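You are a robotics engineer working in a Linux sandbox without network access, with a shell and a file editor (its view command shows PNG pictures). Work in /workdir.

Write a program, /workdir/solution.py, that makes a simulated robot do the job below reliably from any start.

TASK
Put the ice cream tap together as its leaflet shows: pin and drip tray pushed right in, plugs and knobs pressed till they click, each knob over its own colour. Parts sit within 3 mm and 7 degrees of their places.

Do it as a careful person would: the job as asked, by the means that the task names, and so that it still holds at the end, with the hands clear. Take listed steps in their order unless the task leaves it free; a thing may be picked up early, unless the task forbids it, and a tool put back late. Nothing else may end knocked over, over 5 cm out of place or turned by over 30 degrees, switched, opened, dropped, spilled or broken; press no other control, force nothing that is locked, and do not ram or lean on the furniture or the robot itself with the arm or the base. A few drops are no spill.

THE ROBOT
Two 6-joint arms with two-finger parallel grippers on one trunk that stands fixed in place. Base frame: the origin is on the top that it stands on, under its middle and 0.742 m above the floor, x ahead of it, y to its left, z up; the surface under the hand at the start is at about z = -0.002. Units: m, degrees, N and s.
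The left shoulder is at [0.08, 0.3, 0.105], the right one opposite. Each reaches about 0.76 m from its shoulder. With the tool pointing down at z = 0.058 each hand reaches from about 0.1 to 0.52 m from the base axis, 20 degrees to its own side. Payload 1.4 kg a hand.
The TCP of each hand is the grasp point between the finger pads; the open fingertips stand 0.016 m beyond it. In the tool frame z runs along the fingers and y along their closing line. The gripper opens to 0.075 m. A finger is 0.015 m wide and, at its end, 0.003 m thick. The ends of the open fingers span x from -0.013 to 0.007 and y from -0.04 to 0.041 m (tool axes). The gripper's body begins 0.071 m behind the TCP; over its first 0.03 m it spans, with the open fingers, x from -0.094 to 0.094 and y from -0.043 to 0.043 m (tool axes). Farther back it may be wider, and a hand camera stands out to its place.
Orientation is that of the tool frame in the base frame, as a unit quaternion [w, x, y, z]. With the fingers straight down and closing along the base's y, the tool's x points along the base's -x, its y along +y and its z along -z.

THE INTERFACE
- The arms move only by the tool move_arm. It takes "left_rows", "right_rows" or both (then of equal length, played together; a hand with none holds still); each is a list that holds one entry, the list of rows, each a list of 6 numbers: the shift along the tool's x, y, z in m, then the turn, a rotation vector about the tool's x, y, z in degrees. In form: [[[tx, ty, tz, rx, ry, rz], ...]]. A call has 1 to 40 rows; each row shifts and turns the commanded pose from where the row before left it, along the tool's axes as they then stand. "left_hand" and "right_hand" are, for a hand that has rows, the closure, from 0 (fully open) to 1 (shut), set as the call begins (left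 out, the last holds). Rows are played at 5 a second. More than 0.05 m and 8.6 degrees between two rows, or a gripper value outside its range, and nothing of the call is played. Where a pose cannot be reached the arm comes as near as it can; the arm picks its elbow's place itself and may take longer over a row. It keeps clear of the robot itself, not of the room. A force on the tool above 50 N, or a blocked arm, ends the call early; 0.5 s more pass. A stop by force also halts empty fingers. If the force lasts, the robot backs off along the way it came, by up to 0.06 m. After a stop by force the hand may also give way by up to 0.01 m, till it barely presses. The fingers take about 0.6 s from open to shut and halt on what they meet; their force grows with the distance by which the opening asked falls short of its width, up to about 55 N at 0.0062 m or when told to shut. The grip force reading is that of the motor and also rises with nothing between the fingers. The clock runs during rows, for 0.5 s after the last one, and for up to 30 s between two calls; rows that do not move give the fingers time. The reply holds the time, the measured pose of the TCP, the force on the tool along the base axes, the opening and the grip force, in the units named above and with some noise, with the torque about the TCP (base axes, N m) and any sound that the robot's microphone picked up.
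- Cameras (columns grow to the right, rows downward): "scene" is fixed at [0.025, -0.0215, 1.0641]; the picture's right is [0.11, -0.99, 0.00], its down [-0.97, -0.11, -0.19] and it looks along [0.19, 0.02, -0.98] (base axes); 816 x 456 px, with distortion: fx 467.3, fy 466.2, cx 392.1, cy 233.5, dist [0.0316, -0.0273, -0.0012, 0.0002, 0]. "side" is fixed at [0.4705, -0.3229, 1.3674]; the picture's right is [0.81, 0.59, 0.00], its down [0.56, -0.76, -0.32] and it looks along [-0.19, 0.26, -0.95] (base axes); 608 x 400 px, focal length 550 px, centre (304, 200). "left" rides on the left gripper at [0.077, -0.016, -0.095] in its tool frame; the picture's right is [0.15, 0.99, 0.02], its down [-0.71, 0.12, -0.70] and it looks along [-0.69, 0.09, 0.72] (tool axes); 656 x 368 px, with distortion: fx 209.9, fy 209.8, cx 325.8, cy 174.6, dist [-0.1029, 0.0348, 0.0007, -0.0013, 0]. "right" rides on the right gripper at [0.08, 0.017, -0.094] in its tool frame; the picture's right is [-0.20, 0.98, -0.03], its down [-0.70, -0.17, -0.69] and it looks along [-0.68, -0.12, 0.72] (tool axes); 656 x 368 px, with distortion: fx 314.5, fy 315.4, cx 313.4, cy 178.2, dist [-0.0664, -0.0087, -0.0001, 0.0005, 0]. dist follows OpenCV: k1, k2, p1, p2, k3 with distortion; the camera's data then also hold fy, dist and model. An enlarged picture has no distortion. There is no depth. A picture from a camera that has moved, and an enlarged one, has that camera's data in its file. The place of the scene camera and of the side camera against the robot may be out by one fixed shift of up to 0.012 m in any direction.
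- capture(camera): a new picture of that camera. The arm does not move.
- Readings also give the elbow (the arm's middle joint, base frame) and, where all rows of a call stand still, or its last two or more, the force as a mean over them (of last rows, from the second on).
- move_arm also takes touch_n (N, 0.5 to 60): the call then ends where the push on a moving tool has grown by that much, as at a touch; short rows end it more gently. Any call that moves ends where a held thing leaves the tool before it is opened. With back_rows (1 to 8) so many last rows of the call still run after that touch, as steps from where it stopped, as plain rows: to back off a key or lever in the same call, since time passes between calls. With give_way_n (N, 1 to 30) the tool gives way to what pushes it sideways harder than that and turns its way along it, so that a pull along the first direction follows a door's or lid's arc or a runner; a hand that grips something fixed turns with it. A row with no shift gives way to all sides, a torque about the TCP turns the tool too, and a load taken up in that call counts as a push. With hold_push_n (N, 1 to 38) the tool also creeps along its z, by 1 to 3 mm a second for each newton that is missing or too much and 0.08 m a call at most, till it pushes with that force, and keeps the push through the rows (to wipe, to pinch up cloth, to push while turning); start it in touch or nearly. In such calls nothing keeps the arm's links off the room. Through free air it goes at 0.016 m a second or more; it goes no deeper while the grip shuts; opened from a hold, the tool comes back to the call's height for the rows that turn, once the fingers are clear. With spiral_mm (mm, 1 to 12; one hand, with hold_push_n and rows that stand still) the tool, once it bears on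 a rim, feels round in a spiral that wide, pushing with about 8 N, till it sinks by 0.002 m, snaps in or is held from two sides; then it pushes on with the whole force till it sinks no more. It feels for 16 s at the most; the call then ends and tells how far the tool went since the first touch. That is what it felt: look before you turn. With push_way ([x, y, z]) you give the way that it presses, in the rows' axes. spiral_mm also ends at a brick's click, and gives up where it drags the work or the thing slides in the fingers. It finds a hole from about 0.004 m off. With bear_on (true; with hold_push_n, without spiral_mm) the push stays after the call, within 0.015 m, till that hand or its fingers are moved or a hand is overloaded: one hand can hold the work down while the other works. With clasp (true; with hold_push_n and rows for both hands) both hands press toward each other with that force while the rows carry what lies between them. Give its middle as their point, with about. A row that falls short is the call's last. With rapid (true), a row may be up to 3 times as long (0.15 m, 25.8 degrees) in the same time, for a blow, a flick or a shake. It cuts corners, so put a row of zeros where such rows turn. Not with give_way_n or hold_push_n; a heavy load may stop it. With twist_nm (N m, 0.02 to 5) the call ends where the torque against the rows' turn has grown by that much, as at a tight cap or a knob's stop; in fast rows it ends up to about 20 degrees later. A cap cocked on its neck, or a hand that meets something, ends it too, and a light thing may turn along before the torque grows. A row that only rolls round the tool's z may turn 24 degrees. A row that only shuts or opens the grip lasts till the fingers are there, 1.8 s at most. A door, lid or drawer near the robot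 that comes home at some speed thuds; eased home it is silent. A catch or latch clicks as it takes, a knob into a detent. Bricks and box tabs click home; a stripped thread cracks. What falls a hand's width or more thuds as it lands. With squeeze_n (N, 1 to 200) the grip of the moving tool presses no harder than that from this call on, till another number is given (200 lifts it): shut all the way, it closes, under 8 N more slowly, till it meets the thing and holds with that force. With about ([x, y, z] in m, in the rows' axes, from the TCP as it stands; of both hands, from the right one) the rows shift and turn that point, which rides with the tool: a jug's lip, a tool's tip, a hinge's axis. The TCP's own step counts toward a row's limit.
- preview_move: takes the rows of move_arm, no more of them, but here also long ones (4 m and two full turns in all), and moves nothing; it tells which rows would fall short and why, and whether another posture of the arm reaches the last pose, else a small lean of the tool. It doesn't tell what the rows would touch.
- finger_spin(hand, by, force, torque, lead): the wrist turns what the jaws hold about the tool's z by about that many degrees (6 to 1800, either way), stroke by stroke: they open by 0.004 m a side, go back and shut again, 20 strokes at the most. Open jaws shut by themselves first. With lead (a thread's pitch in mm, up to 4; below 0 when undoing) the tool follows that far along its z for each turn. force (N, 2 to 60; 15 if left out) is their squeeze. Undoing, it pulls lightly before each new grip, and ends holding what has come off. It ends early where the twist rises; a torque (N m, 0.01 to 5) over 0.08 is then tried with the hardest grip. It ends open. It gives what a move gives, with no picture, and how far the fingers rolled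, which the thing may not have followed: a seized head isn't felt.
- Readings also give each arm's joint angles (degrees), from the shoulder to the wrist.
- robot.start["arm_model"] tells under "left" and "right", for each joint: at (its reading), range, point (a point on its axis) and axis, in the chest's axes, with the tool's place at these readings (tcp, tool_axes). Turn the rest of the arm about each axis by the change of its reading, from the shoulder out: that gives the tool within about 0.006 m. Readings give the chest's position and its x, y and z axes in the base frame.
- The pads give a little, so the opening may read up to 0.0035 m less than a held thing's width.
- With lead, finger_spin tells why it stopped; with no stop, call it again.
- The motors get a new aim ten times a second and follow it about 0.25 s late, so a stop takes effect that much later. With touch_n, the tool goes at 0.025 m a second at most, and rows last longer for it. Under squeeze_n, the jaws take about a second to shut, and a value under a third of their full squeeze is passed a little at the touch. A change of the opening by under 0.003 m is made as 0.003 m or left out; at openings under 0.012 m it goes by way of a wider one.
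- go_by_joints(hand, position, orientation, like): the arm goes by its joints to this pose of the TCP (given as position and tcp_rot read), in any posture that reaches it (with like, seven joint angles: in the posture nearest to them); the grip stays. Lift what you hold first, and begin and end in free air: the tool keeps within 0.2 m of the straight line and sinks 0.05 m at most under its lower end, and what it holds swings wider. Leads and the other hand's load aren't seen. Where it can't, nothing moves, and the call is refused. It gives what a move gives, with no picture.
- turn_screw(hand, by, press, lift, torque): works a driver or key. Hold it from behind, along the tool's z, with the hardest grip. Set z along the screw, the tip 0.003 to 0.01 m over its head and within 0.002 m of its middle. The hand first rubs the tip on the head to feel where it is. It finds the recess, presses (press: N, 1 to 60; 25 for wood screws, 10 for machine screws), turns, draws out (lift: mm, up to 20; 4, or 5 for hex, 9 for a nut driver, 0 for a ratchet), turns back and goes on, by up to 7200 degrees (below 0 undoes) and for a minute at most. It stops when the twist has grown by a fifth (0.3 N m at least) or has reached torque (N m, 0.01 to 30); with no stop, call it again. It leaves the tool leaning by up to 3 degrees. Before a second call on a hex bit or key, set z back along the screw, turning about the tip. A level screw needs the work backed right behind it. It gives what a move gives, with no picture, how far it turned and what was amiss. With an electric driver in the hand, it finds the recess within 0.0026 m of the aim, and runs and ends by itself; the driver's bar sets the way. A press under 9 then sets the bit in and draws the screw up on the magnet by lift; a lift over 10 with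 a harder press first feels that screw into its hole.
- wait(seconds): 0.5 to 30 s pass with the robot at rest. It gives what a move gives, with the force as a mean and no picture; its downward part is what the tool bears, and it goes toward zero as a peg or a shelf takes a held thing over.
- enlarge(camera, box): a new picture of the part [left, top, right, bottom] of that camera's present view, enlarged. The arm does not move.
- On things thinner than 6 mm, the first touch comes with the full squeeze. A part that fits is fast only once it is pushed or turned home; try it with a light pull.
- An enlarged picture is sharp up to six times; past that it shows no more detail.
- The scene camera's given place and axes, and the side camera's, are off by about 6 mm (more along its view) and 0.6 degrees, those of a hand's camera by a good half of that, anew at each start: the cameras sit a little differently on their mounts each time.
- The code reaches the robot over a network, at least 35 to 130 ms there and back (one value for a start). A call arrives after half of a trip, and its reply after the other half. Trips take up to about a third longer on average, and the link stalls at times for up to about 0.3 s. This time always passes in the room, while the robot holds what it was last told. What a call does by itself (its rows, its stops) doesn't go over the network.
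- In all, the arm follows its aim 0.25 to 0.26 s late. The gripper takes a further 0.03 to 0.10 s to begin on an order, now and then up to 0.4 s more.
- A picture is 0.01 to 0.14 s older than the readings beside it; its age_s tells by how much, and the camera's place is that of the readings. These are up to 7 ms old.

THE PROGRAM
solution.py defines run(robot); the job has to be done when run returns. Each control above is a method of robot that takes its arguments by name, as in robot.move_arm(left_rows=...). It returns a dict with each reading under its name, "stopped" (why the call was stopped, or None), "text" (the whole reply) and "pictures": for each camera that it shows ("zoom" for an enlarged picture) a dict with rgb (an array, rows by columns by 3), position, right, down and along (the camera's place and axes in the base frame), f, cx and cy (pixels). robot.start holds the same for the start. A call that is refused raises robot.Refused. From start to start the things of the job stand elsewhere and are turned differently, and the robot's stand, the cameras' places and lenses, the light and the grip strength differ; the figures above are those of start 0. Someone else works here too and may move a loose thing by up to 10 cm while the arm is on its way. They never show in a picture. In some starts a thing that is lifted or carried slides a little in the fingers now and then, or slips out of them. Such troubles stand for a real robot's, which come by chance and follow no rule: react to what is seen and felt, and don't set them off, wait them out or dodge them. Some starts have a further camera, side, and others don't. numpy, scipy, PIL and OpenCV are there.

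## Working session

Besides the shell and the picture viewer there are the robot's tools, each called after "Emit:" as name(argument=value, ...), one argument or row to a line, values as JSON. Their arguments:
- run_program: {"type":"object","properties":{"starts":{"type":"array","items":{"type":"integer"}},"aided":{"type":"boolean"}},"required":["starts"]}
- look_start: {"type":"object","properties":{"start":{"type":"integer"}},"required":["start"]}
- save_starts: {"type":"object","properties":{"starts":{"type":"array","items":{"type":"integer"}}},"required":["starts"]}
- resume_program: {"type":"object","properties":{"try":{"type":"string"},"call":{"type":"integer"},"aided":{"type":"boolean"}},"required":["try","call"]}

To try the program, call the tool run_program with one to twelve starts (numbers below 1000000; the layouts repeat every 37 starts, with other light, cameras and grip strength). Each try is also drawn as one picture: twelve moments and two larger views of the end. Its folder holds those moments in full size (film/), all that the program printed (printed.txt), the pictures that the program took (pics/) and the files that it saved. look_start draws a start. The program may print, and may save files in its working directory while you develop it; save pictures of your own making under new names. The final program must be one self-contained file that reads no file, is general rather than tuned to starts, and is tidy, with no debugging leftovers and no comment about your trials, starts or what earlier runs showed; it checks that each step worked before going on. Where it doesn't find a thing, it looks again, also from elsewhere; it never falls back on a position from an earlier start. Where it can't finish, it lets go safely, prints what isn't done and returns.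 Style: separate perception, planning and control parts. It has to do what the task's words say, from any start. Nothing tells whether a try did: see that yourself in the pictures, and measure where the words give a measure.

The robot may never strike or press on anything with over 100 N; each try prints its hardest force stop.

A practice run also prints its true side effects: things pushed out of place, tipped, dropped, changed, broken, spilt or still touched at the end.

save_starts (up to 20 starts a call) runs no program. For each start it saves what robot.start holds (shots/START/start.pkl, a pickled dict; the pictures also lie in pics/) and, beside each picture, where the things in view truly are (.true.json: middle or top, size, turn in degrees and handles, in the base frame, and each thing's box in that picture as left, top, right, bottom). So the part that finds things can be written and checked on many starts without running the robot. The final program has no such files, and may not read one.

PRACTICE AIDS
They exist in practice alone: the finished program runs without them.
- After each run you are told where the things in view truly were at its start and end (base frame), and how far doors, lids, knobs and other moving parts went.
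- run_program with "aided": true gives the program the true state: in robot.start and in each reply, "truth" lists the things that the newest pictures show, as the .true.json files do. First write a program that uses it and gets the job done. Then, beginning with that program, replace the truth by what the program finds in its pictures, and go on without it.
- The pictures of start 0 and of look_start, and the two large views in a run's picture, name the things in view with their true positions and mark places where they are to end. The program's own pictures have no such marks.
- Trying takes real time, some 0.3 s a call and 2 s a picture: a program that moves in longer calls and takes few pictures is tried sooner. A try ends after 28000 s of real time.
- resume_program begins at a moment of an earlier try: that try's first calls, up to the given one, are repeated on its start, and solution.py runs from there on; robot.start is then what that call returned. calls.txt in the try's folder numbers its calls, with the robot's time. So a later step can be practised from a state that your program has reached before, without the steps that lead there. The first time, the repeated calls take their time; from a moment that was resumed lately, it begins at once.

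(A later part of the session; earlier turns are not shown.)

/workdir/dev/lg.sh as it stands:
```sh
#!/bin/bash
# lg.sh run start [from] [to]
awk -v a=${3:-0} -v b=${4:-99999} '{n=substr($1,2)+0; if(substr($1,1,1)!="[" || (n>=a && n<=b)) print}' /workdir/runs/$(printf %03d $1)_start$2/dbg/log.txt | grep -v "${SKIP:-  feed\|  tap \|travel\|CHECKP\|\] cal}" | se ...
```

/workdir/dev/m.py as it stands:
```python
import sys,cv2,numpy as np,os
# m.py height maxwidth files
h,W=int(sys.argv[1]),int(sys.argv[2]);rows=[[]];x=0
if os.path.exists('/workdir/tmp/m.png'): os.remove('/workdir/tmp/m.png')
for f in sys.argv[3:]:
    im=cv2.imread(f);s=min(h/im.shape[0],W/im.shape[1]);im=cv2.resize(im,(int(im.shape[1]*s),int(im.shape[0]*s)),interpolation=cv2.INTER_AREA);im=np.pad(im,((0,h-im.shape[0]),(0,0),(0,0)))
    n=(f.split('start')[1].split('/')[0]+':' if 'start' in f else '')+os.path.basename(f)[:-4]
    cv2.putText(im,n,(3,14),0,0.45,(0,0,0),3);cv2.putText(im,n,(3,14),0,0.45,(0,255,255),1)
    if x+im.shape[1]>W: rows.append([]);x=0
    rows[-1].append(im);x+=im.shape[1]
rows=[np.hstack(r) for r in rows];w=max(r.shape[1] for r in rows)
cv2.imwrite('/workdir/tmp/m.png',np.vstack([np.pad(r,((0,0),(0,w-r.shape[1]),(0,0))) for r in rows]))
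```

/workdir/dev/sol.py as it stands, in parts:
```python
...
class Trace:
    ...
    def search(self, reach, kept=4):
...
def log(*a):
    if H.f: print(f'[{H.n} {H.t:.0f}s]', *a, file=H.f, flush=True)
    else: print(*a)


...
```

View /workdir/tmp/m.png

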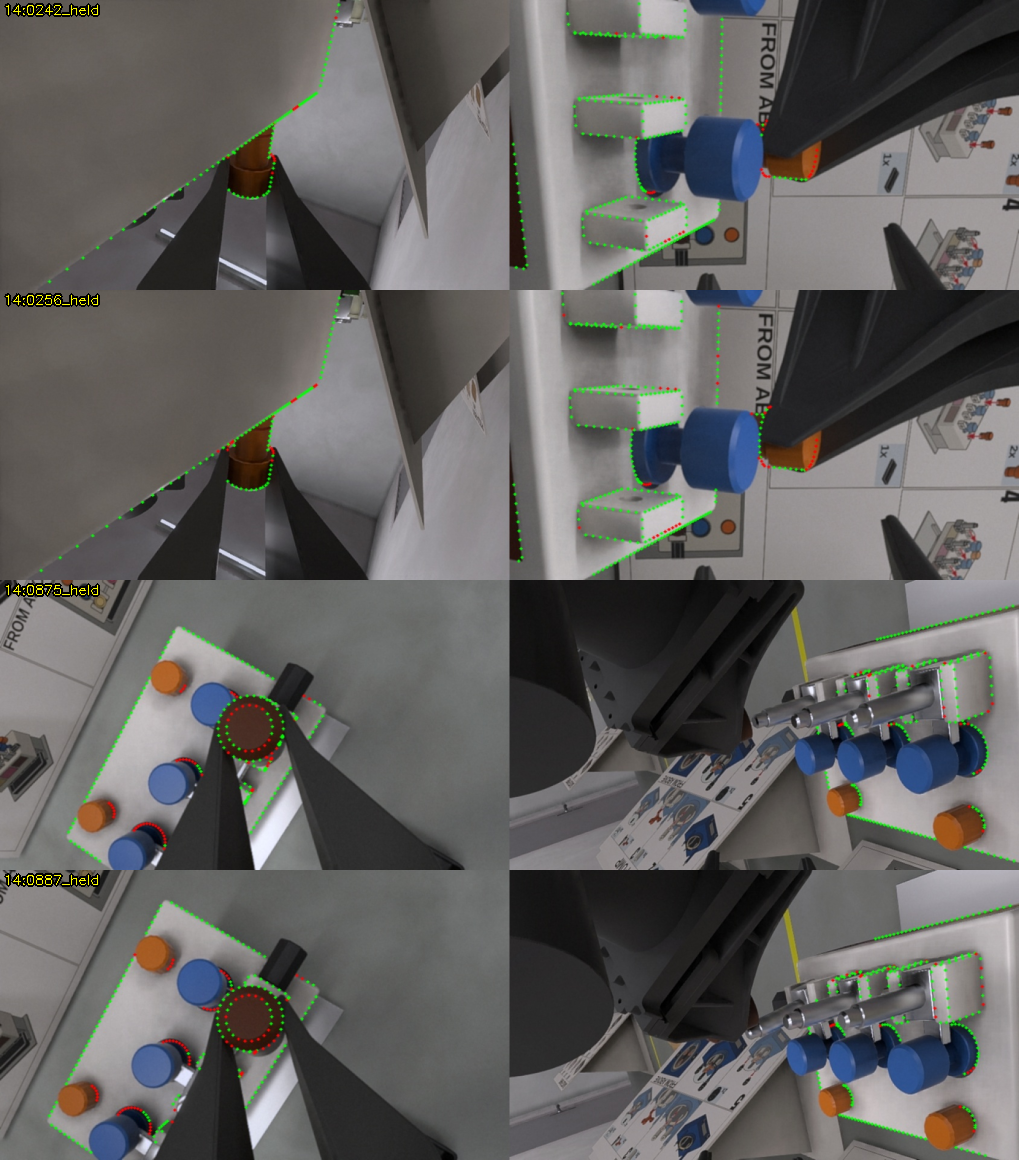

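```bash
cd /workdir && cat > dev/feeds.py <<'E'
import sys,glob,re
run=int(sys.argv[1]); only=sys.argv[2] if len(sys.argv)>2 else ''
for d in sorted(glob.glob('/workdir/runs/%03d_start*'%run)):
    kind='';cur=[];off=None
    for l in open(d+'/dbg/log.txt'):
        m=re.search(r'\] transfer (\D+) \[',l)
        if m: kind=m[1].split()[-1]
        m=re.search(r'^\[(\d+).*feed (\S+) reached (\S+) push (\S+) behind (\S+) (STIR)?',l)
        if m: cur.append(m); continue
        if 'picked' in l or 'press' in l or 'travel' in l: cur=[]
        m=re.search(r'offset \[(.*)\]',l)
        if m:
            new=[round(float(x),1) for x in m[1].split()]
            if cur and any(c[6] for c in cur) and only in kind:
                k=[i for i,c in enumerate(cur) if c[6]]
                print(d.split('start')[1],cur[0][1],kind,off,' '.join('%.0f%s(%.0f,%.0f)'%(float(c[3]),'*'*bool(c[6]),float(c[4]),float(c[5])) for c in cur[max(k[0]-1,0):k[-1]+3][:10]),new)
            off=new;cur=[]
E
python3 dev/feeds.py 22
```

```text
11 150 valve [56.0, 0.3, 0.2] 7(2,-1) 5*(-2,1) 9*(-1,1) 14(3,2) 24(1,-0) [-1.0, 0.6, 0.3]
11 204 valve [56.0, 0.7, 0.1] -2*(1,0) 1(0,1) 3(3,3) [0.4, 1.1, 0.3]
11 258 plug [23.4, 0.9, 0.8] 5(2,-2) 5*(-2,2) 7(0,4) 13(2,5) [1.7, 2.9, 5.1]
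11 328 plug [28.2, 0.5, 0.5] 2*(2,1) 4(3,2) 6*(1,5) 8(1,5) 12(3,7) [5.8, 0.5, 0.4]
11 451 lever [28.9, 1.5, 0.3] 3*(3,-0) 3(2,-0) 6*(2,-0) 10*(-0,-0) 10(3,0) 14(5,1) [0.1, 0.4, 0.6]
11 782 knob [12.4, 0.7, 0.2] 6(-0,1) 10*(-1,-0) 10(-1,-0) 10(-1,-1) [1.3, 1.0, 0.3]
11 927 knob [12.2, 0.3, 0.2] 6(1,1) 10*(-1,2) 11(-1,2) [0.8, 1.3, 0.1]
12 144 valve [56.5, 0.6, 0.1] -1*(-0,0) 3(-0,0) 5(4,1) [-1.0, 0.5, 0.2]
12 223 valve [55.7, 1.3, 0.3] 9(-1,0) 6*(-3,3) 12(-3,2) 17(-0,3) [0.5, 0.9, 0.3]
12 281 plug [26.0, 0.8, 0.7] -3*(-0,1) -5*(-2,2) -2(1,2) 1(1,4) [14.0, 3.9, 0.9]
12 814 knob [11.5, 1.3, 0.3] 7(2,0) 12*(2,2) 12(1,3) [1.1, 1.4, 0.2]
12 885 knob [13.5, 1.0, 0.4] 10*(-1,-1) 9(1,-0) 12(1,-1) [0.8, 0.4, 0.1]
12 1054 knob [11.5, 0.4, 0.3] 7(0,1) 11*(-2,3) 11(0,3) [1.0, 1.4, 0.5]
13 282 plug [26.6, 1.2, 0.6] 5(0,-2) 12*(-1,-2) 14(-1,-2) 17(0,-1) [7.2, 0.9, 0.1]
13 486 lever [28.8, 0.7, 0.5] 8(3,1) 14*(2,-0) 14(1,0) 17(4,2) [-0.7, 2.2, 2.1]
13 539 lever [28.4, 0.8, 0.5] 5(-0,1) 10*(0,1) 11(-0,2) 13(3,2) [-0.4, 1.7, 0.4]
13 592 lever [27.9, 0.8, 0.1] 4(2,2) 5*(4,3) 6*(3,6) 18*(2,-1) 18(2,-1) 24(2,1) [1.0, 1.4, 0.9]
13 754 knob [12.8, 0.4, 0.2] 3*(-2,-0) 5(-2,-1) -1*(-3,-0) 3*(-3,-1) 5(-0,1) 4*(-2,0) [7.7, 2.8, 0.2]
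13 790 knob [10.4, 0.4, 0.2] 6(1,4) 6*(-1,11) 12*(-2,8) [1.0, 1.2, 0.7]
13 858 knob [10.9, 0.4, 0.5] -2*(-0,2) -5*(-0,4) -0*(-0,5) 2(1,6) 5(2,7) 10*(-0,7) [2.1, 2.7, 0.9]
13 924 knob [11.4, 1.0, 0.2] 6(4,-1) 6*(1,0) 8(0,0) 9(3,0) [2.5, 3.6, 0.4]
14 243 plug [26.7, 0.5, 0.2] 3(-1,2) 0*(-0,8) 7(-1,5) -2*(-2,6) 3(-2,6) -3*(-2,5) -0(-2,3) [27.8, 0.3, 0.6]
14 512 plug [27.2, 0.8, 4.5] -2*(-3,0) 2(-1,0) 6(-1,0) 6(2,2) 9*(-2,0) 11(0,4) 19(-1,3) [6.2, 0.7, 0.3]
14 876 knob [13.3, 0.5, 0.4] 5(1,-0) 4*(0,-3) 4*(2,-3) 6*(1,-3) 9(2,-2) [2.7, 5.8, 0.7]
14 984 knob [11.8, 1.0, 0.5] -0*(2,-1) 3*(2,-0) 3*(3,-0) 6*(3,-0) 4*(3,-0) 4*(3,0) [7.8, 3.8, 0.9]
14 1007 knob [12.3, 0.3, 0.8] 1(-0,1) 6*(1,1) 4*(2,2) 6(2,2) 9(2,2) [3.1, 0.1, 0.4]
14 1227 knob [11.6, 0.5, 0.1] 6(4,1) 7*(2,3) 11(1,4) 11(2,3) [1.6, 1.4, 0.4]
15 425 plug [24.8, 0.6, 0.3] 0(-1,2) -0*(-2,2) 2(-2,2) 5(1,2) 5*(-1,2) 8(-1,3) 14(1,4) [9.2, 0.2, 0.5]
2 98 valve [55.7, 0.5, 0.1] 1*(3,1) 2(3,1) 6(4,1) 6*(2,1) 11(1,1) 15(4,1) [-0.8, 1.0, 0.4]
2 258 plug [25.5, 1.2, 0.1] 7(-0,-0) 14*(-1,-1) 14(0,-1) 16(0,2) [9.8, 3.7, 2.4]
2 465 lever [30.9, 1.3, 1.6] 5(1,1) 6*(1,3) 6*(2,7) 22*(0,1) 23(1,1) 29(0,1) [-0.5, 1.0, 2.2]
2 576 lever [29.3, 1.3, 0.4] 5(2,0) 5*(1,6) 17*(-2,0) 19(2,-0) 22(1,1) [-0.3, 1.8, 1.8]
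2 781 knob [10.7, 0.5, 0.5] 5(0,0) 6*(-2,2) 11*(-1,4) 11(-2,-0) [0.4, 1.0, 0.6]
2 850 knob [12.2, 0.7, 0.2] 5(-0,2) 11*(-2,1) 10(-1,1) 10(1,2) [2.1, 2.6, 0.3]
3 249 plug [24.9, 1.1, 1.5] 4(4,3) 9*(-0,3) 11(0,4) 15(2,4) [8.0, 2.8, 0.7]
4 374 plug [24.6, 0.5, 0.5] 5(-1,1) 12*(-2,1) 16*(-1,1) 22*(-0,2) 22(-2,-0) [3.4, 0.3, 0.7]
4 531 lever [29.9, 1.2, 0.3] 4(-1,2) 5*(0,4) 5*(2,8) 6*(3,12) 6*(4,18) [25.3, 1.4, 1.8]
4 562 lever [29.6, 0.3, 0.6] 6(-0,1) 6*(2,2) 6*(2,6) 7*(3,11) 7*(4,16) [25.2, 2.1, 2.0]
4 637 lever [27.9, 1.2, 0.1] 4(3,3) 5*(-0,5) 5*(1,8) 22*(-2,0) 22(3,-0) 28(2,1) [-1.2, 0.9, 0.4]
4 744 pin [153.6, 0.2, 0.2] 3*(10,-0) 5(14,-0) [148.5, 1.8, 0.5]
4 770 pin [154.9, 0.6, 0.6] 54(2,1) 58*(-1,0) 60(2,2) 67(2,3) [5.5, 0.8, 0.1]
4 863 knob [10.3, 0.9, 0.7] -2*(2,1) 4(2,1) 5(2,2) 11*(2,1) 11(1,1) 10(2,1) [1.2, 0.7, 0.1]
5 186 valve [55.8, 0.1, 0.3] 3(-1,1) 2*(-2,0) 6(-4,-1) 11(-0,1) [-0.4, 0.5, 1.0]
5 275 plug [27.7, 1.2, 0.3] 10(3,-2) 10*(2,6) 11*(2,11) 11*(4,9) [15.4, 1.6, 0.4]
5 583 pin [154.3, 1.4, 0.8] 8(1,0) 10*(0,0) 12*(-0,1) 20*(-1,-0) 22(1,-1) 28(-0,-2) 31(-0,-0) 39(1,-2) 41(1,-2) 45*(-1,0) [10.4, 2.1, 1.6]
5 710 knob [14.1, 1.2, 0.1] 4*(-1,0) 6(-2,0) 5*(-0,0) 4*(-2,3) 8(-2,2) [3.1, 0.6, 0.4]
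5 902 tray [53.6, 2.6, 0.3] 4(5,2) 5*(5,6) 6(8,10) 9(5,9) [48.4, 3.3, 1.1]
7 82 valve [54.8, 0.1, 0.1] 2(-0,1) 3*(-4,1) 6(-4,1) 10(2,1) [-0.3, 0.3, 0.2]
7 266 plug [25.7, 1.1, 0.3] 6(2,0) 18*(-0,-1) 19*(0,-3) 19(-0,-2) [9.3, 0.6, 0.0]
7 481 lever [28.8, 1.3, 0.2] 6(2,2) 6*(-1,6) 6*(1,11) 7*(-0,19) [25.3, 2.0, 2.4]
7 501 lever [29.0, 0.9, 0.6] 6(7,0) 6*(3,5) 15*(2,-0) 16(6,0) 18(6,-0) [-0.7, 0.6, 0.7]
7 821 knob [11.0, 0.4, 0.5] 5(4,3) 12*(1,4) 11(0,4) 11(1,2) [1.6, 2.6, 0.4]
7 911 knob [10.2, 0.3, 0.3] 5(1,1) 6*(-0,6) 12(-3,5) 11(-2,1) [1.6, 0.5, 0.1]
7 978 knob [13.3, 1.2, 0.2] 9*(1,-1) 9(0,-1) 12*(1,1) 12(-3,0) [0.5, 0.8, 0.3]
8 274 plug [26.9, 1.0, 0.5] -3*(1,0) -0(-0,0) 2(2,3) [3.7, 0.5, 0.6]
8 699 knob [11.3, 1.3, 0.4] 5(2,-1) 10*(-0,2) 11(-1,1) 11(-1,2) [1.3, 0.4, 1.1]
9 142 valve [55.2, 0.8, 0.1] 8(0,-0) 11*(-7,-4) 11*(-6,0) 20(-1,3) 27(-2,-1) [-0.9, 0.7, 0.1]
9 442 lever [28.4, 0.8, 0.1] 5(0,1) 6*(2,4) 6*(1,8) 7*(4,14) 8*(6,19) [25.2, 1.5, 2.2]
9 466 lever [29.3, 0.9, 0.4] 6(2,0) 6*(2,3) 7*(3,7) 7*(6,13) 8*(6,18) [24.9, 2.9, 1.6]
9 487 lever [31.2, 0.2, 0.6] 6(3,1) 6*(4,3) 7*(5,7) 7*(7,12) 8*(9,20) [25.3, 2.6, 2.1]
9 510 lever [29.6, 0.7, 0.3] 6(3,1) 6*(2,4) 6*(3,8) 7*(6,13) 8*(6,20) [25.3, 2.2, 2.1]
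9 730 lever [28.3, 0.2, 0.1] 5(6,1) 13*(2,0) 13(5,1) 19(5,1) [0.4, 0.6, 0.2]
9 883 knob [10.0, 0.9, 0.2] 4(2,0) 6*(1,2) 11*(1,2) 11(-0,1) [1.1, 0.7, 0.3]
```

```bash
cd /workdir; SKIP='travel\|settled' dev/lg.sh 22 9 425 500; python3 dev/m.py 420 1500 runs/022_start9/dbg/{0441,0454}_held.jpg 2>&1 || ls runs/022_start9/dbg | grep "04[45].*held.jpg"
```

```text
[430 719s] tap right 0.58 335 [0.4 0.2 -0.1 0.2 -0.1 -0.1]
[430 719s] tap left 0.61 409 [1.4 -1.3 1.8 0.4 -0.3 -0.4]
[430 719s] twin lever 130 82
[430 719s] held 0.58 146 [0.3 0.1 -0.6 -0.2 0.4 0.4] [130. 128. 130. 26. 16. -43. -14.]
[430 719s] offset [40.036 6.211 0.467]
[436 726s] tap right 0.58 313 [1.1 -2. -0.5 -0. -0.1 0.3]
[436 726s] tap left 0.61 385 [1.2 -0.4 1.1 -0. -0.1 -0.1]
[436 726s] held 0.63 135 [-0.3 -0.2 -0.5 0.1 0. -0.1] [142. 142.]
[436 726s] offset [31.629 2.051 0.51 ]
[441 729s] tap right 0.59 322 [-0.3 0.5 -0.6 -0.1 -0.1 -0.2]
[441 729s] tap left 0.6 382 [0.6 -0.2 0.7 0. -0.1 -0.1]
[441 729s] held 0.62 133 [0.2 0.4 0.7 -0. 0.1 -0.1] [130. 139.]
[441 729s] offset [28.35 0.778 0.142]
[442 731s] feed 2.0 reached 1.1 push 1.4 behind 0.5 [0.1 1.3 0.5 -0.1 0. 0. ]
[443 732s] feed 4.0 reached 3.2 push 2.1 behind 0.1 [-0. -1.5 -0.7 0.2 -0.3 -0.2]
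[444 733s] feed 6.0 reached 5.2 push 0.1 behind 0.6 [-0.7 -1.3 0.5 0.2 -0.3 0.1]
[446 739s] feed 8.5 reached 6.1 push 2.4 behind 4.3 STIR [-0.9 -1.3 0.9 -0.5 -0.6 -1. ]
[448 746s] feed 11.5 reached 6.2 push 1.0 behind 8.4 STIR [-0.1 0.8 0.6 -0.1 -1. -0. ]
[450 752s] feed 15.0 reached 6.8 push 3.9 behind 14.3 STIR [-0.3 0.2 0.7 -0.7 -1. -0.4]
[452 759s] feed 19.0 reached 7.7 push 5.6 behind 19.4 STIR [-0. 0.8 0.4 -0.3 -1.5 -0.5]
[455 760s] tap right 0.56 326 [0.4 -1.5 -0.3 0. -0.1 0.2]
[455 760s] tap left 0.6 377 [0.9 -0.3 0.6 -0. -0.1 -0. ]
[455 760s] held 0.65 131 [0.1 -0.1 -0.6 0.2 -0.4 0.1] [148. 147.]
[455 760s] offset [25.201 1.453 2.187]
[459 763s] tap right 0.58 318 [-0.3 1.5 0.1 -0.3 -0.1 -0.3]
[459 763s] tap left 0.6 389 [0.3 -0.1 0.4 0. -0. -0. ]
[459 763s] held 0.64 138 [0.5 0.1 0.7 -0.2 0.2 0.3] [157. 154.]
[459 763s] offset [31.029 1.494 1.794]
[465 768s] tap right 0.58 331 [-0.4 0. -0. -0. 0. -0.1]
[465 768s] tap left 0.61 386 [0.5 -0.1 0.5 0. -0. -0. ]
[465 768s] held 0.61 133 [-0.5 -0.2 -0.6 0. 0. -0.2] [124. 129.]
[465 768s] offset [29.319 0.873 0.37 ]
[466 770s] feed 2.0 reached 1.8 push 1.3 behind -0.4 [0.3 -1.2 -1.1 0.4 0. 0.2]
[467 771s] feed 4.0 reached 4.0 push 0.9 behind -0.1 [0.5 0.5 -0.7 0.2 0. 0.3]
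[468 772s] feed 6.0 reached 5.6 push 2.2 behind 0.0 [-0.7 -0. 1.2 -0.3 0. -0.4]
[470 778s] feed 8.5 reached 6.1 push 2.2 behind 3.0 STIR [-0.3 -0.4 0.3 -0.8 -0.6 -0.6]
[472 784s] feed 11.5 reached 6.6 push 3.3 behind 6.6 STIR [-0.2 0.1 0.3 0. -1. -0.4]
[474 791s] feed 15.0 reached 7.3 push 5.8 behind 12.7 STIR [-0.3 -0.5 0.3 -0.8 -1.1 -0.7]
[476 797s] feed 19.0 reached 7.6 push 6.5 behind 18.1 STIR [-0.1 -0. 0.1 0.2 -1.1 -0.6]
[479 799s] tap right 0.56 325 [0.8 -1.3 -0.5 0.1 -0.1 0.2]
[479 799s] tap left 0.6 377 [0.4 -0. 0.4 0. -0. 0. ]
[479 799s] held 0.65 132 [-0.1 -0.2 -0.1 -0.1 -0.2 0.3] [151. 148.]
[479 799s] offset [24.915 2.888 1.633]
[483 802s] tap right 0.58 315 [-0.5 0.8 0.1 -0.3 0. -0.3]
[483 802s] tap left 0.6 385 [0.2 -0. 0.4 0. -0. -0. ]
[483 802s] held 0.62 138 [0.4 0.2 0.4 -0.2 0.1 0.2] [145. 144.]
[483 802s] offset [30.874 0.716 1.298]
[486 803s] tap right 0.59 317 [-0.1 0.2 -0.1 -0. -0. -0.1]
[486 803s] tap left 0.6 388 [0.4 -0.1 0.5 0. -0. -0. ]
[486 803s] held 0.61 139 [-0.2 0. -0.2 0.2 -0.2 -0.1] [143. 140.]
[486 803s] offset [31.162 0.231 0.578]
[487 805s] feed 2.0 reached 0.8 push 3.1 behind 0.8 [0.6 1.9 -0.1 0. -0. 0.2]
[488 806s] feed 4.0 reached 3.8 push 3.2 behind 0.3 [-0.7 -1.3 0.5 -0. 0.1 -0.1]
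[489 807s] feed 6.0 reached 5.6 push 3.3 behind 0.6 [0. -0.7 -0.4 0.1 0.1 -0.1]
[491 814s] feed 8.5 reached 6.4 push 3.8 behind 3.2 STIR [-0.6 -0.8 0.6 -0.7 -1. -0.6]
[493 820s] feed 11.5 reached 6.7 push 4.6 behind 7.4 STIR [-0.5 -0.3 0.7 -0.2 -0.9 -0.2]
[495 826s] feed 15.0 reached 7.2 push 7.1 behind 12.2 STIR [-0.5 -0.3 0.8 -0.3 -0.6 -0.7]
[497 833s] feed 19.0 reached 7.9 push 9.0 behind 19.5 STIR [-0.3 -0.5 0.2 -0.4 -1.4 -0.7]
[500 834s] tap right 0.55 329 [0.6 -1.4 -0.2 0.2 -0.1 0.3]
[500 834s] tap left 0.6 374 [0.3 0. 0.3 0. -0. -0. ]
[500 834s] held 0.62 130 [-0.2 -0.1 -0.4 -0.1 -0.2 0.2] [134. 131.]
[500 834s] offset [25.254 2.644 2.051]
[ WARN:0@0.017] global loadsave.cpp:275 findDecoder imread_('runs/022_start9/dbg/0454_held.jpg'): can't open/read file: check file path/integrity
Traceback (most recent call last):
  File "/workdir/dev/m.py", line 6, in <module>
    im=cv2.imread(f);s=min(h/im.shape[0],W/im.shape[1]);im=cv2.resize(im,(int(im.shape[1]*s),int(im.shape[0]*s)),interpolation=cv2.INTER_AREA);im=np.pad(im,((0,h-im.shape[0]),(0,0),(0,0)))
                             ^^^^^^^^
AttributeError: 'NoneType' object has no attribute 'shape'
0441_held.jpg
0455_held.jpg
0459_held.jpg
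```

```bash
cd /workdir && python3 dev/m.py 420 1500 runs/022_start9/dbg/{0441,0455}_held.jpg; SKIP='  tap \|feed' dev/lg.sh 22 9 405 430
```

```text
[405 671s] !! move_arm {'heard': 'snap'}
[405 671s] press 24.0 [-2.2 -1.2 20.6] [-3.3 -2.7 -13.2] [0.9 1.1 -0.1]
[410 676s] seated 0.54 58 [0.292 0.092 0.141]
[410 676s] CHECKPOINT real 985 cpu 133 pics 96
[410 676s] transfer lever [-33. 0. 114.6] right 1.2 lean -30 None
[413 686s] travel right [1, 2, 2] [3. 15. 19. 77. 22. 43.] lack [-0.1 1. -0.3 -0.6 -0.1 0. ]
[414 686s] recognise lever 0.69 1.0 [0.26 -0.197 0.008] (0.3, ([3.7, 1.1, -0.3, 0.1, -0.1, -0.8]))
[420 695s] picked lever miss 0.8 width 10.9
[423 697s] held 0.59 121 [0.7 0. 0.3 -0. 0. -0.1] [85. 88. 51. -2. -13. -12. 0.]
[424 702s] travel left [0, 1, 0] [25. -25. 0. 75. 0. 0.] lack [0.4 -0.4 0.9 0.4 0.2 0.6]
[427 713s] travel right [5, 3, 2] [67. 16. -4. 69. -29. -102.] lack [0.1 -0.1 0. -0. -0.1 0.2]
[428 719s] travel left [0, 1, 0] [-13. -42. 15. 81. -25. 54.] lack [-0.1 -0.1 0.3 0.7 -0.4 0.5]
[430 719s] twin lever 130 82
[430 719s] held 0.58 146 [0.3 0.1 -0.6 -0.2 0.4 0.4] [130. 128. 130. 26. 16. -43. -14.]
[430 719s] offset [40.036 6.211 0.467]
```

View /workdir/tmp/m.png

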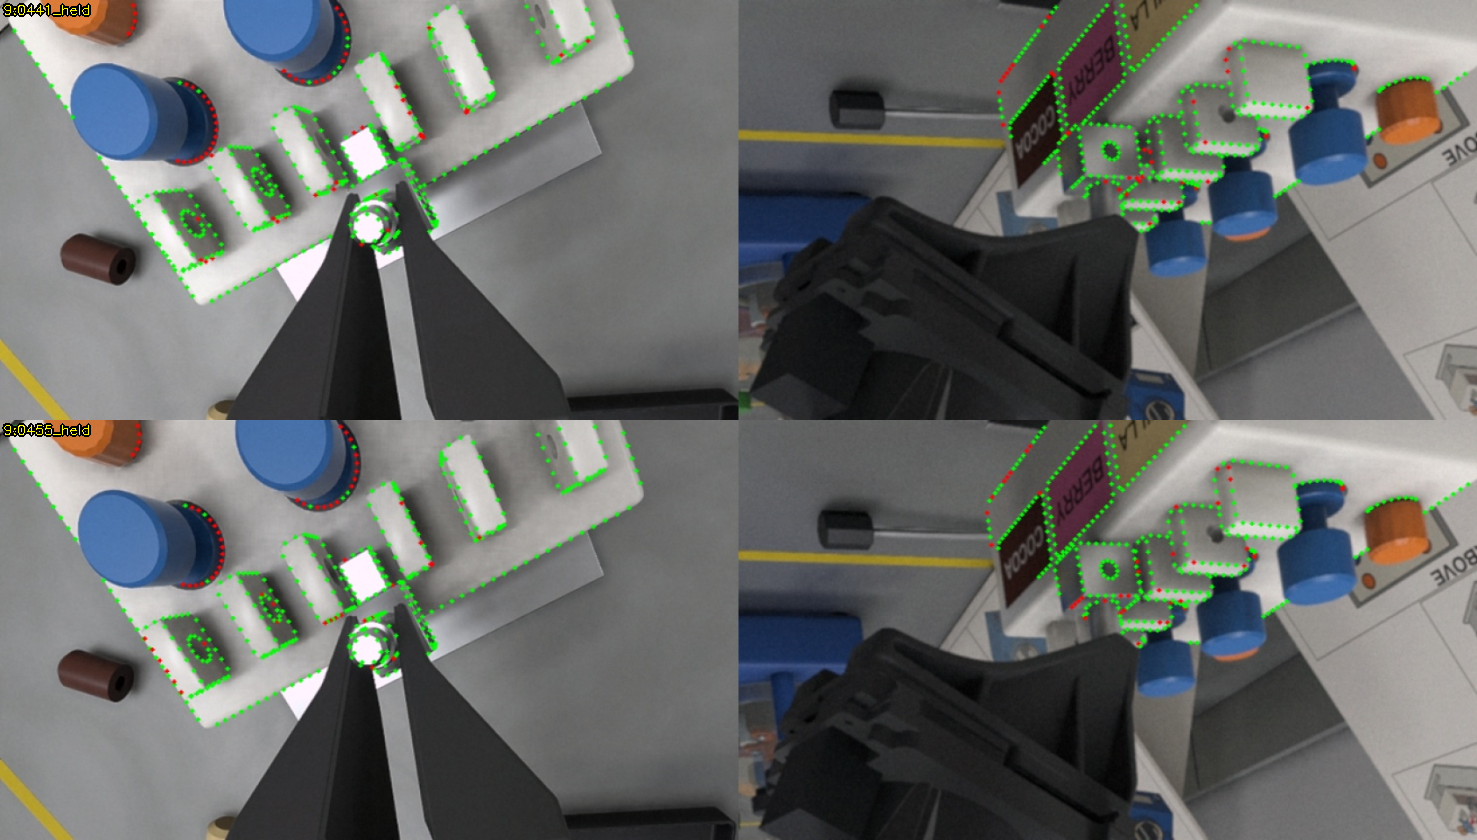

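```bash
cd /workdir && sed -n 1,135p src/e_calibration.py; grep -n "^def " src/a_geometry.py | tr '\n' ' '; cat dev/ed.py
```

```text
from c_models import *
from d_fit import *

# ======================================================================================
# Perception: where the hands and their cameras truly are, learnt from pictures of the tap
# ======================================================================================


def camera_pose(picture):
    u, _, v = np.linalg.svd(np.array([picture['right'], picture['down'], picture['along']], float).T)
    return pose(u @ v, picture['position'])


class Arm:
    """What an arm reads, and how its true pose differs from that."""

    # The errors: joint offsets, joint play that fades as the arm moves on, sag under the arm's own
    # weight, the twist of the arm's foot, and the twist of the camera on its bracket.
    OFFSET, PLAY, SAG, FOOT, BRACKET = (slice(k, k + 6) for k in range(0, 30, 6))
    SPREAD = np.concatenate([np.array([1.5, 1.5, 1.5, 3, 3, 4]) * DEG, np.array([1, 1, 1, 2, 2, 2]) * 0.08 * DEG,
                             np.array([0.01, 0.2, 0.2, 0.6, 0.6, 0.6]) * DEG,
                             [3 * MM] * 3, [0.7 * DEG] * 3, [4 * MM] * 3, [0.4 * DEG] * 3])
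    LINK_WEIGHTS = np.array([0, 10, 9, 4.5, 4, 7])

    def __init__(self, hand, start):
        self.hand, self.lens = hand, start['pictures'][hand]
        self.mirror = np.ones(6) if hand == 'left' else np.array([-1.0, 1, 1, 1, -1, -1])
        self.kinematics = Kinematics(start['arm_model'][hand], np.array(start['chest position']))
        self.errors, self.white, self.held = np.zeros(len(self.SPREAD)), np.ones(3), None
        self.note(start)
        self.bracket = inverse(self.read) @ camera_pose(self.lens)

    def note(self, reply):
        w, x, y, z = reply[self.hand + '_tcp_rot']
        tool = pose(Rotation.from_quat([x, y, z, w]).as_matrix(), reply[self.hand + '_position'])
        self.angles = list(reply[self.hand + '_joint angles'])
        self.q = self.kinematics.posture(self.angles, tool)
        self.read = self.kinematics.forward(self.q)
        assert norm((tool - self.read)[:3, 3]) < 0.002, (tool, self.read)  # DEV
        self.width = reply[self.hand + '_width']
        self.force = np.array(reply[self.hand + '_force'])

    def bend(self, q, errors):
        """True joint angles less the read ones."""
        tool, points, axes = self.kinematics.chain(q)
        centres = (points + np.concatenate([points[..., 1:, :], tool[..., None, :3, 3]], -2)) / 2
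        moments = np.flip(np.cumsum(np.flip(centres * self.LINK_WEIGHTS[:, None], -2), -2), -2)
        levers = moments - points * np.cumsum(self.LINK_WEIGHTS[::-1])[::-1, None]
        torques = levers[..., 0] * axes[..., 1] - levers[..., 1] * axes[..., 0]
        return errors[self.OFFSET] + errors[self.PLAY] + errors[self.SAG] * torques

    def foot(self, errors):
        return shift(self.kinematics.base) @ small_motion(errors[self.FOOT]) @ shift(-self.kinematics.base)

    def tool_at(self, q, errors=None):
        errors = self.errors if errors is None else errors
        return self.foot(errors) @ self.kinematics.forward(q + self.bend(q, errors))

    def mount(self, errors=None):
        return self.bracket @ small_motion((self.errors if errors is None else errors)[self.BRACKET])

    def joints_for(self, tools, rounds=2):
        """The joint readings at which the tool truly has these poses, and the room left to a limit."""
        tools = inverse(self.foot(self.errors)) @ tools
        q, room = self.kinematics.solve(tools, self.bend(np.array([0, 0.3, 0, 1, 0, 0]), self.errors))
        for _ in range(rounds):
            q, room = self.kinematics.solve(tools, self.bend(q, self.errors))
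        return q, room

    @property
    def tool(self):
        return self.tool_at(self.q)


class Calibration:
    """One estimate, with its covariance, of the tap's place, turn and size and of both arms' errors."""

    NOISE = np.diag([0.15 * MM] * 3 + [0.04 * DEG] * 3) ** 2

    def __init__(self, arms):
        count = len(Arm.SPREAD)
        self.span = {arm: slice(5 + i * count, 5 + (i + 1) * count) for i, arm in enumerate(arms)}
        self.state = np.concatenate([[0, 0, 0, 0, 1.0]] + [arm.errors for arm in arms])
        self.covariance = np.diag(np.concatenate([[1, 1, 0.01, 3, 0.05]] + [Arm.SPREAD] * len(arms)) ** 2)
        for arm in arms:
            arm.errors = self.state[self.span[arm]]

    @property
    def tap(self):
        return pose(rot_about(2, self.state[3]), self.state[:3])

    @property
    def scale(self):
        return float(self.state[4])

    def indices(self, arm, which):
        return np.arange(len(self.state))[self.span[arm]][which]

    def set_bracket(self, arm, camera):
        at = self.indices(arm, Arm.BRACKET)
        self.state[at] = twist_between(arm.bracket, camera.frame)
        self.covariance[np.ix_(at, at)] = camera.covariance[:6, :6] + 9 * self.NOISE

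    def travelled(self, arm, angle):
        at, kept = self.indices(arm, Arm.PLAY), math.exp(-angle / 0.8)
        self.state[at] *= kept
        self.covariance[at] *= kept
        self.covariance[:, at] *= kept
        self.covariance[at, at] += (1 - kept ** 2) * Arm.SPREAD[Arm.PLAY] ** 2

    def loosen_tap(self, distance):
        self.covariance[[0, 1, 3], [0, 1, 3]] += np.array([distance, distance, distance / 0.1]) ** 2

    def miss(self, state, sighting):
        """The twist from where a camera was seen to be, against the tap, to where a state puts it."""
        arm, q, seen, _ = sighting
        errors = state[self.span[arm]]
        camera = inverse(pose(rot_about(2, state[3]), state[:3])) @ arm.tool_at(q, errors) @ arm.mount(errors)
        camera[:3, 3] /= state[4]
        return twist_between(seen, camera)

    def slip(self, sighting):
        """How far a sighting puts a corner of the tap from where it is thought to be."""
        seen, top = sighting[2], corners((FRONT, -90, TOP), (-FRONT, 90, TOP)) * MM
        change = seen @ small_motion(self.miss(self.state, sighting)) @ inverse(seen)
        return np.linalg.norm((apply(change, top) - top)[:, :2], axis=1).max()

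    def absorb(self, sightings, rounds=2):
        """Takes in sightings: arm, joint readings, camera pose against a tap of usual size, its covariance."""
        state, prior = self.state.copy(), np.linalg.inv(self.covariance)
        normal = prior
        for turn in range(rounds):
            normal, target = prior.copy(), prior @ (self.state - state)
            for sighting in sightings:
                miss, slopes = self.miss(state, sighting), np.zeros((6, len(state)))
25:def unit(v): 30:def norm(v): 34:def wrap(angle): 38:def angle_between(a, b): 42:def rot(vector): 47:def rotvec(matrix): 51:def rot_about(axis, angles): 63:def rot_between(a, b): 68:def pose(rotation=None, position=(0, 0, 0)): 78:def shift(vector): 82:def inverse(frame): 87:def apply(frame, points): 91:def apply_each(frames, points): 95:def spin(angles): 99:def corners(low, high): 103:def small_motion(twist): 108:def twist_between(a, b): 114:def blend(a, b, share): 118:def turned_about(frame, rotation, point): 122:def heading(direction): 126:def level(angle): 130:def tool_axes(facing, lean): def sub(f,a,b,n=1):
    f='/workdir/src/'+f+'.py' if '/' not in f else f;s=open(f).read()
    assert s.count(a)>=1,(f,'missing',a[:70]);assert n==0 or s.count(a)==n,(f,s.count(a),a[:70])
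    open(f,'w').write(s.replace(a,b))
def between(f,a,b,new):
    f='/workdir/src/'+f+'.py' if '/' not in f else f;s=open(f).read()
    assert s.count(a)==1,(f,s.count(a),a);i=s.index(a);j=len(s) if b is None else s.index(b,i+1)
    open(f,'w').write(s[:i]+new+s[j:])
```

```bash
cd /workdir && sed -n 135,185p src/e_calibration.py; sed -n 60,68p src/a_geometry.py; sed -n 116,213p src/a_geometry.py
```

```text
                miss, slopes = self.miss(state, sighting), np.zeros((6, len(state)))
                for k in np.r_[:5, self.span[sighting[0]]]:
                    slopes[:, k] = (self.miss(state + 1e-6 * (np.arange(len(state)) == k), sighting) - miss) / 1e-6
                stale = norm(sighting[1] - sighting[0].q) > 3 * DEG
                weight = np.linalg.inv(sighting[3] + self.NOISE * (20 if stale else 1))
                if turn >= rounds / 2:
                    weight /= 1 + miss @ weight @ miss / 30
                normal += slopes.T @ weight @ slopes
                target -= slopes.T @ weight @ miss
            state += np.linalg.solve(normal, target)
        self.state[:], self.covariance = state, np.linalg.inv(normal)


def hand_nodes(tool, width):
    """A hand's node and those of its fingers, as things that block the view."""
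    return [tool] + [Node(shift(EY * side * width / 2), shapes=shapes, parent=tool, traced=False)
                     for side, shapes in FINGERS.items()]


class HandView(View):
    """A picture from a hand's camera, with both hands where they then were."""

    def __init__(self, arm, picture, other):
        super().__init__(picture, arm.white, None)
        self.arm, self.width = arm, arm.width
        self.q = arm.kinematics.solve(camera_pose(picture) @ inverse(arm.bracket))[0]
        self.other_hand = hand_nodes(Node(other.tool, shapes=PALM + WRIST, traced=False), other.width)
        self.anchor()

    def anchor(self, play=0.0):
        """Puts the camera where the arm's model has it, free to be off by about `play` (m)."""
        mount = self.arm.mount()
        self.camera = Node(self.arm.tool_at(self.q) @ mount, [play] * 3 + [5 * play] * 3)
        self.tool = Node(inverse(mount), shapes=PALM, parent=self.camera, traced=False)
        self.gripper = hand_nodes(self.tool, self.width) + self.other_hand

    def sighting(self, tap):
        seen = inverse(tap.frame) @ self.camera.frame
        seen[:3, 3] /= tap.scale
        return self.arm, self.q, seen, self.camera.covariance[:6, :6]


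def colour_cast(views):
    """The colour that these views give to what is grey, which most of a room is."""
    colours = np.concatenate([view.rgb[::6, ::6].reshape(-1, 3) for view in views])
    colours = colours[(colours.mean(1) > np.median(colours) * 0.7) & (colours.max(1) < 250)]
    return np.median(colours / colours.mean(1, keepdims=True), 0)


def find_bracket(arm, views):
    """The camera's pose on the tool, from the fingers as views with different backgrounds show them."""
    return out


def rot_between(a, b):
    """The smallest rotation that takes direction a to direction b."""
    return rot(unit(np.cross(a, b)) * angle_between(a, b))


def pose(rotation=None, position=(0, 0, 0)):


def turned_about(frame, rotation, point):
    return pose(rotation, point - rotation @ point) @ frame


def heading(direction):
    return math.atan2(direction[1], direction[0])


def level(angle):
    return np.array([math.cos(angle), math.sin(angle), 0.0])


def tool_axes(facing, lean):
    """Tool axes with a level closing line. The hand camera looks along `facing`; the fingers
    lean that way from straight down by `lean`."""
    return rot_about(2, facing) @ rot_about(1, math.pi - np.asarray(lean, float))


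class Kinematics:
    """One arm in closed form. Zero angles: upper arm up, forearm and fingers ahead."""

    USED, ZERO = [0, 1, 3, 4, 5, 6], np.array([0, 0, 90, 0, 90, 0.0])

    def __init__(self, model, chest):
        used, zero = self.USED, self.ZERO
        points = np.array(model['point'], float)[used] + chest
        axes = unit(np.array(model['axis'], float)[used])
        tcp = np.array(model['tcp'], float) + chest
        for j, change in enumerate((zero - np.array(model['at'])[used]) * DEG):
            turn = rot(axes[j] * change)
            points[j + 1:] = (points[j + 1:] - points[j]) @ turn.T + points[j]
            axes[j + 1:] = axes[j + 1:] @ turn.T
            tcp = turn @ (tcp - points[j]) + points[j]
        self.signs = np.sign(axes[range(6), [2, 1, 1, 1, 2, 0]])
        ends = (np.array(model['range'], float)[used] - zero[:, None]) * self.signs[:, None] * DEG
        self.low, self.high = ends.min(1), ends.max(1)
        self.base = np.array([points[0, 0], points[0, 1], points[1, 2]])
        self.shoulder = points[1, 0] - points[0, 0]
        self.upper = points[2, 2] - points[1, 2]
        self.fore = (points[3] - points[2]) * [1, 0, 1]
        self.wrist = points[4, 0] - points[3, 0]
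        self.grip = np.array([points[5, 2] - tcp[2], 0, tcp[0] - points[4, 0]])

    def chain(self, q):
        """Tool poses, and a point on each joint's axis with that axis, for joint angles (..., 6)."""
        q = np.asarray(q, float)
        r1 = rot_about(2, q[..., 0])
        r2 = r1 @ rot_about(1, q[..., 1])
        r3 = r2 @ rot_about(1, q[..., 2])
        r4 = r3 @ rot_about(1, q[..., 3])
        r5 = r4 @ rot_about(2, q[..., 4])
        tool = r5 @ rot_about(0, q[..., 5]) @ rot_about(1, math.pi / 2)
        p2 = self.base + r1[..., 0] * self.shoulder
        p3 = p2 + r2[..., 2] * self.upper
        p4 = p3 + r3 @ self.fore
        p5 = p4 + r4[..., 0] * self.wrist
        points = np.stack([np.broadcast_to(self.base, p2.shape), p2, p3, p4, p5, p5], -2)
        axes = np.stack([r1[..., 2], r1[..., 1], r1[..., 1], r1[..., 1], r4[..., 2], r5[..., 0]], -2)
        return pose(tool, p5 + tool @ self.grip), points, axes

    def forward(self, q):
        return self.chain(q)[0]

    def jacobian(self, q):
        tool, points, axes = self.chain(q)
        return np.vstack([np.cross(axes, tool[:3, 3] - points).T, axes.T])

    def posture(self, readings, tool):
        """The joint angles that agree best with the joints' rounded readings and the tool's noisy one."""
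        q = (np.array(readings)[self.USED] - self.ZERO) * self.signs * DEG
        slopes, noise = self.jacobian(q), np.diag([0.15 * MM] * 3 + [0.07 * DEG] * 3) / (0.03 * DEG)
        expected = self.forward(q)
        miss = np.append((tool - expected)[:3, 3], rotvec(tool[:3, :3] @ expected[:3, :3].T))
        return q + slopes.T @ np.linalg.solve(slopes @ slopes.T + noise ** 2, miss)

    def solve(self, tools, offsets=0.0):
        """Joint angles, less `offsets`, for tool poses (..., 4, 4), and the angle left to the nearest
        limit (below zero where the pose is out of reach)."""
        axes = tools[..., :3, :3]
        centre = tools[..., :3, 3] - axes @ self.grip - self.base
        q1 = np.arctan2(centre[..., 1], centre[..., 0])
        local = rot_about(2, -q1) @ axes
        q5 = np.arcsin(np.clip(local[..., 1, 2], -1, 1))
        pitch = np.arctan2(-local[..., 2, 2], local[..., 0, 2])
        rest = rot_about(2, -q5) @ rot_about(1, -pitch) @ local
        q6 = np.arctan2(rest[..., 2, 1], rest[..., 1, 1])
        out = np.hypot(centre[..., 0], centre[..., 1]) - self.shoulder - self.wrist * np.cos(pitch)
        up = centre[..., 2] + self.wrist * np.sin(pitch)
        fore, span = norm(self.fore), np.hypot(out, up) + 1e-9
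        cosine = (span ** 2 - self.upper ** 2 - fore ** 2) / (2 * self.upper * fore)
        bend = np.arccos(np.clip(cosine, -1, 1))
        q2 = np.arctan2(out, up) - np.arctan2(fore * np.sin(bend), self.upper + fore * np.cos(bend))
        q3 = bend - math.atan2(self.fore[0], self.fore[2])
        q = np.stack([q1, q2, q3, wrap(pitch - q2 - q3), q5, q6], -1) - offsets
        room = np.minimum(q - self.low, self.high - q).min(-1)
        return q, np.minimum(room, 0.5 * (bend - 22 * DEG) - 3 * np.maximum(cosine - 1, 0))
```

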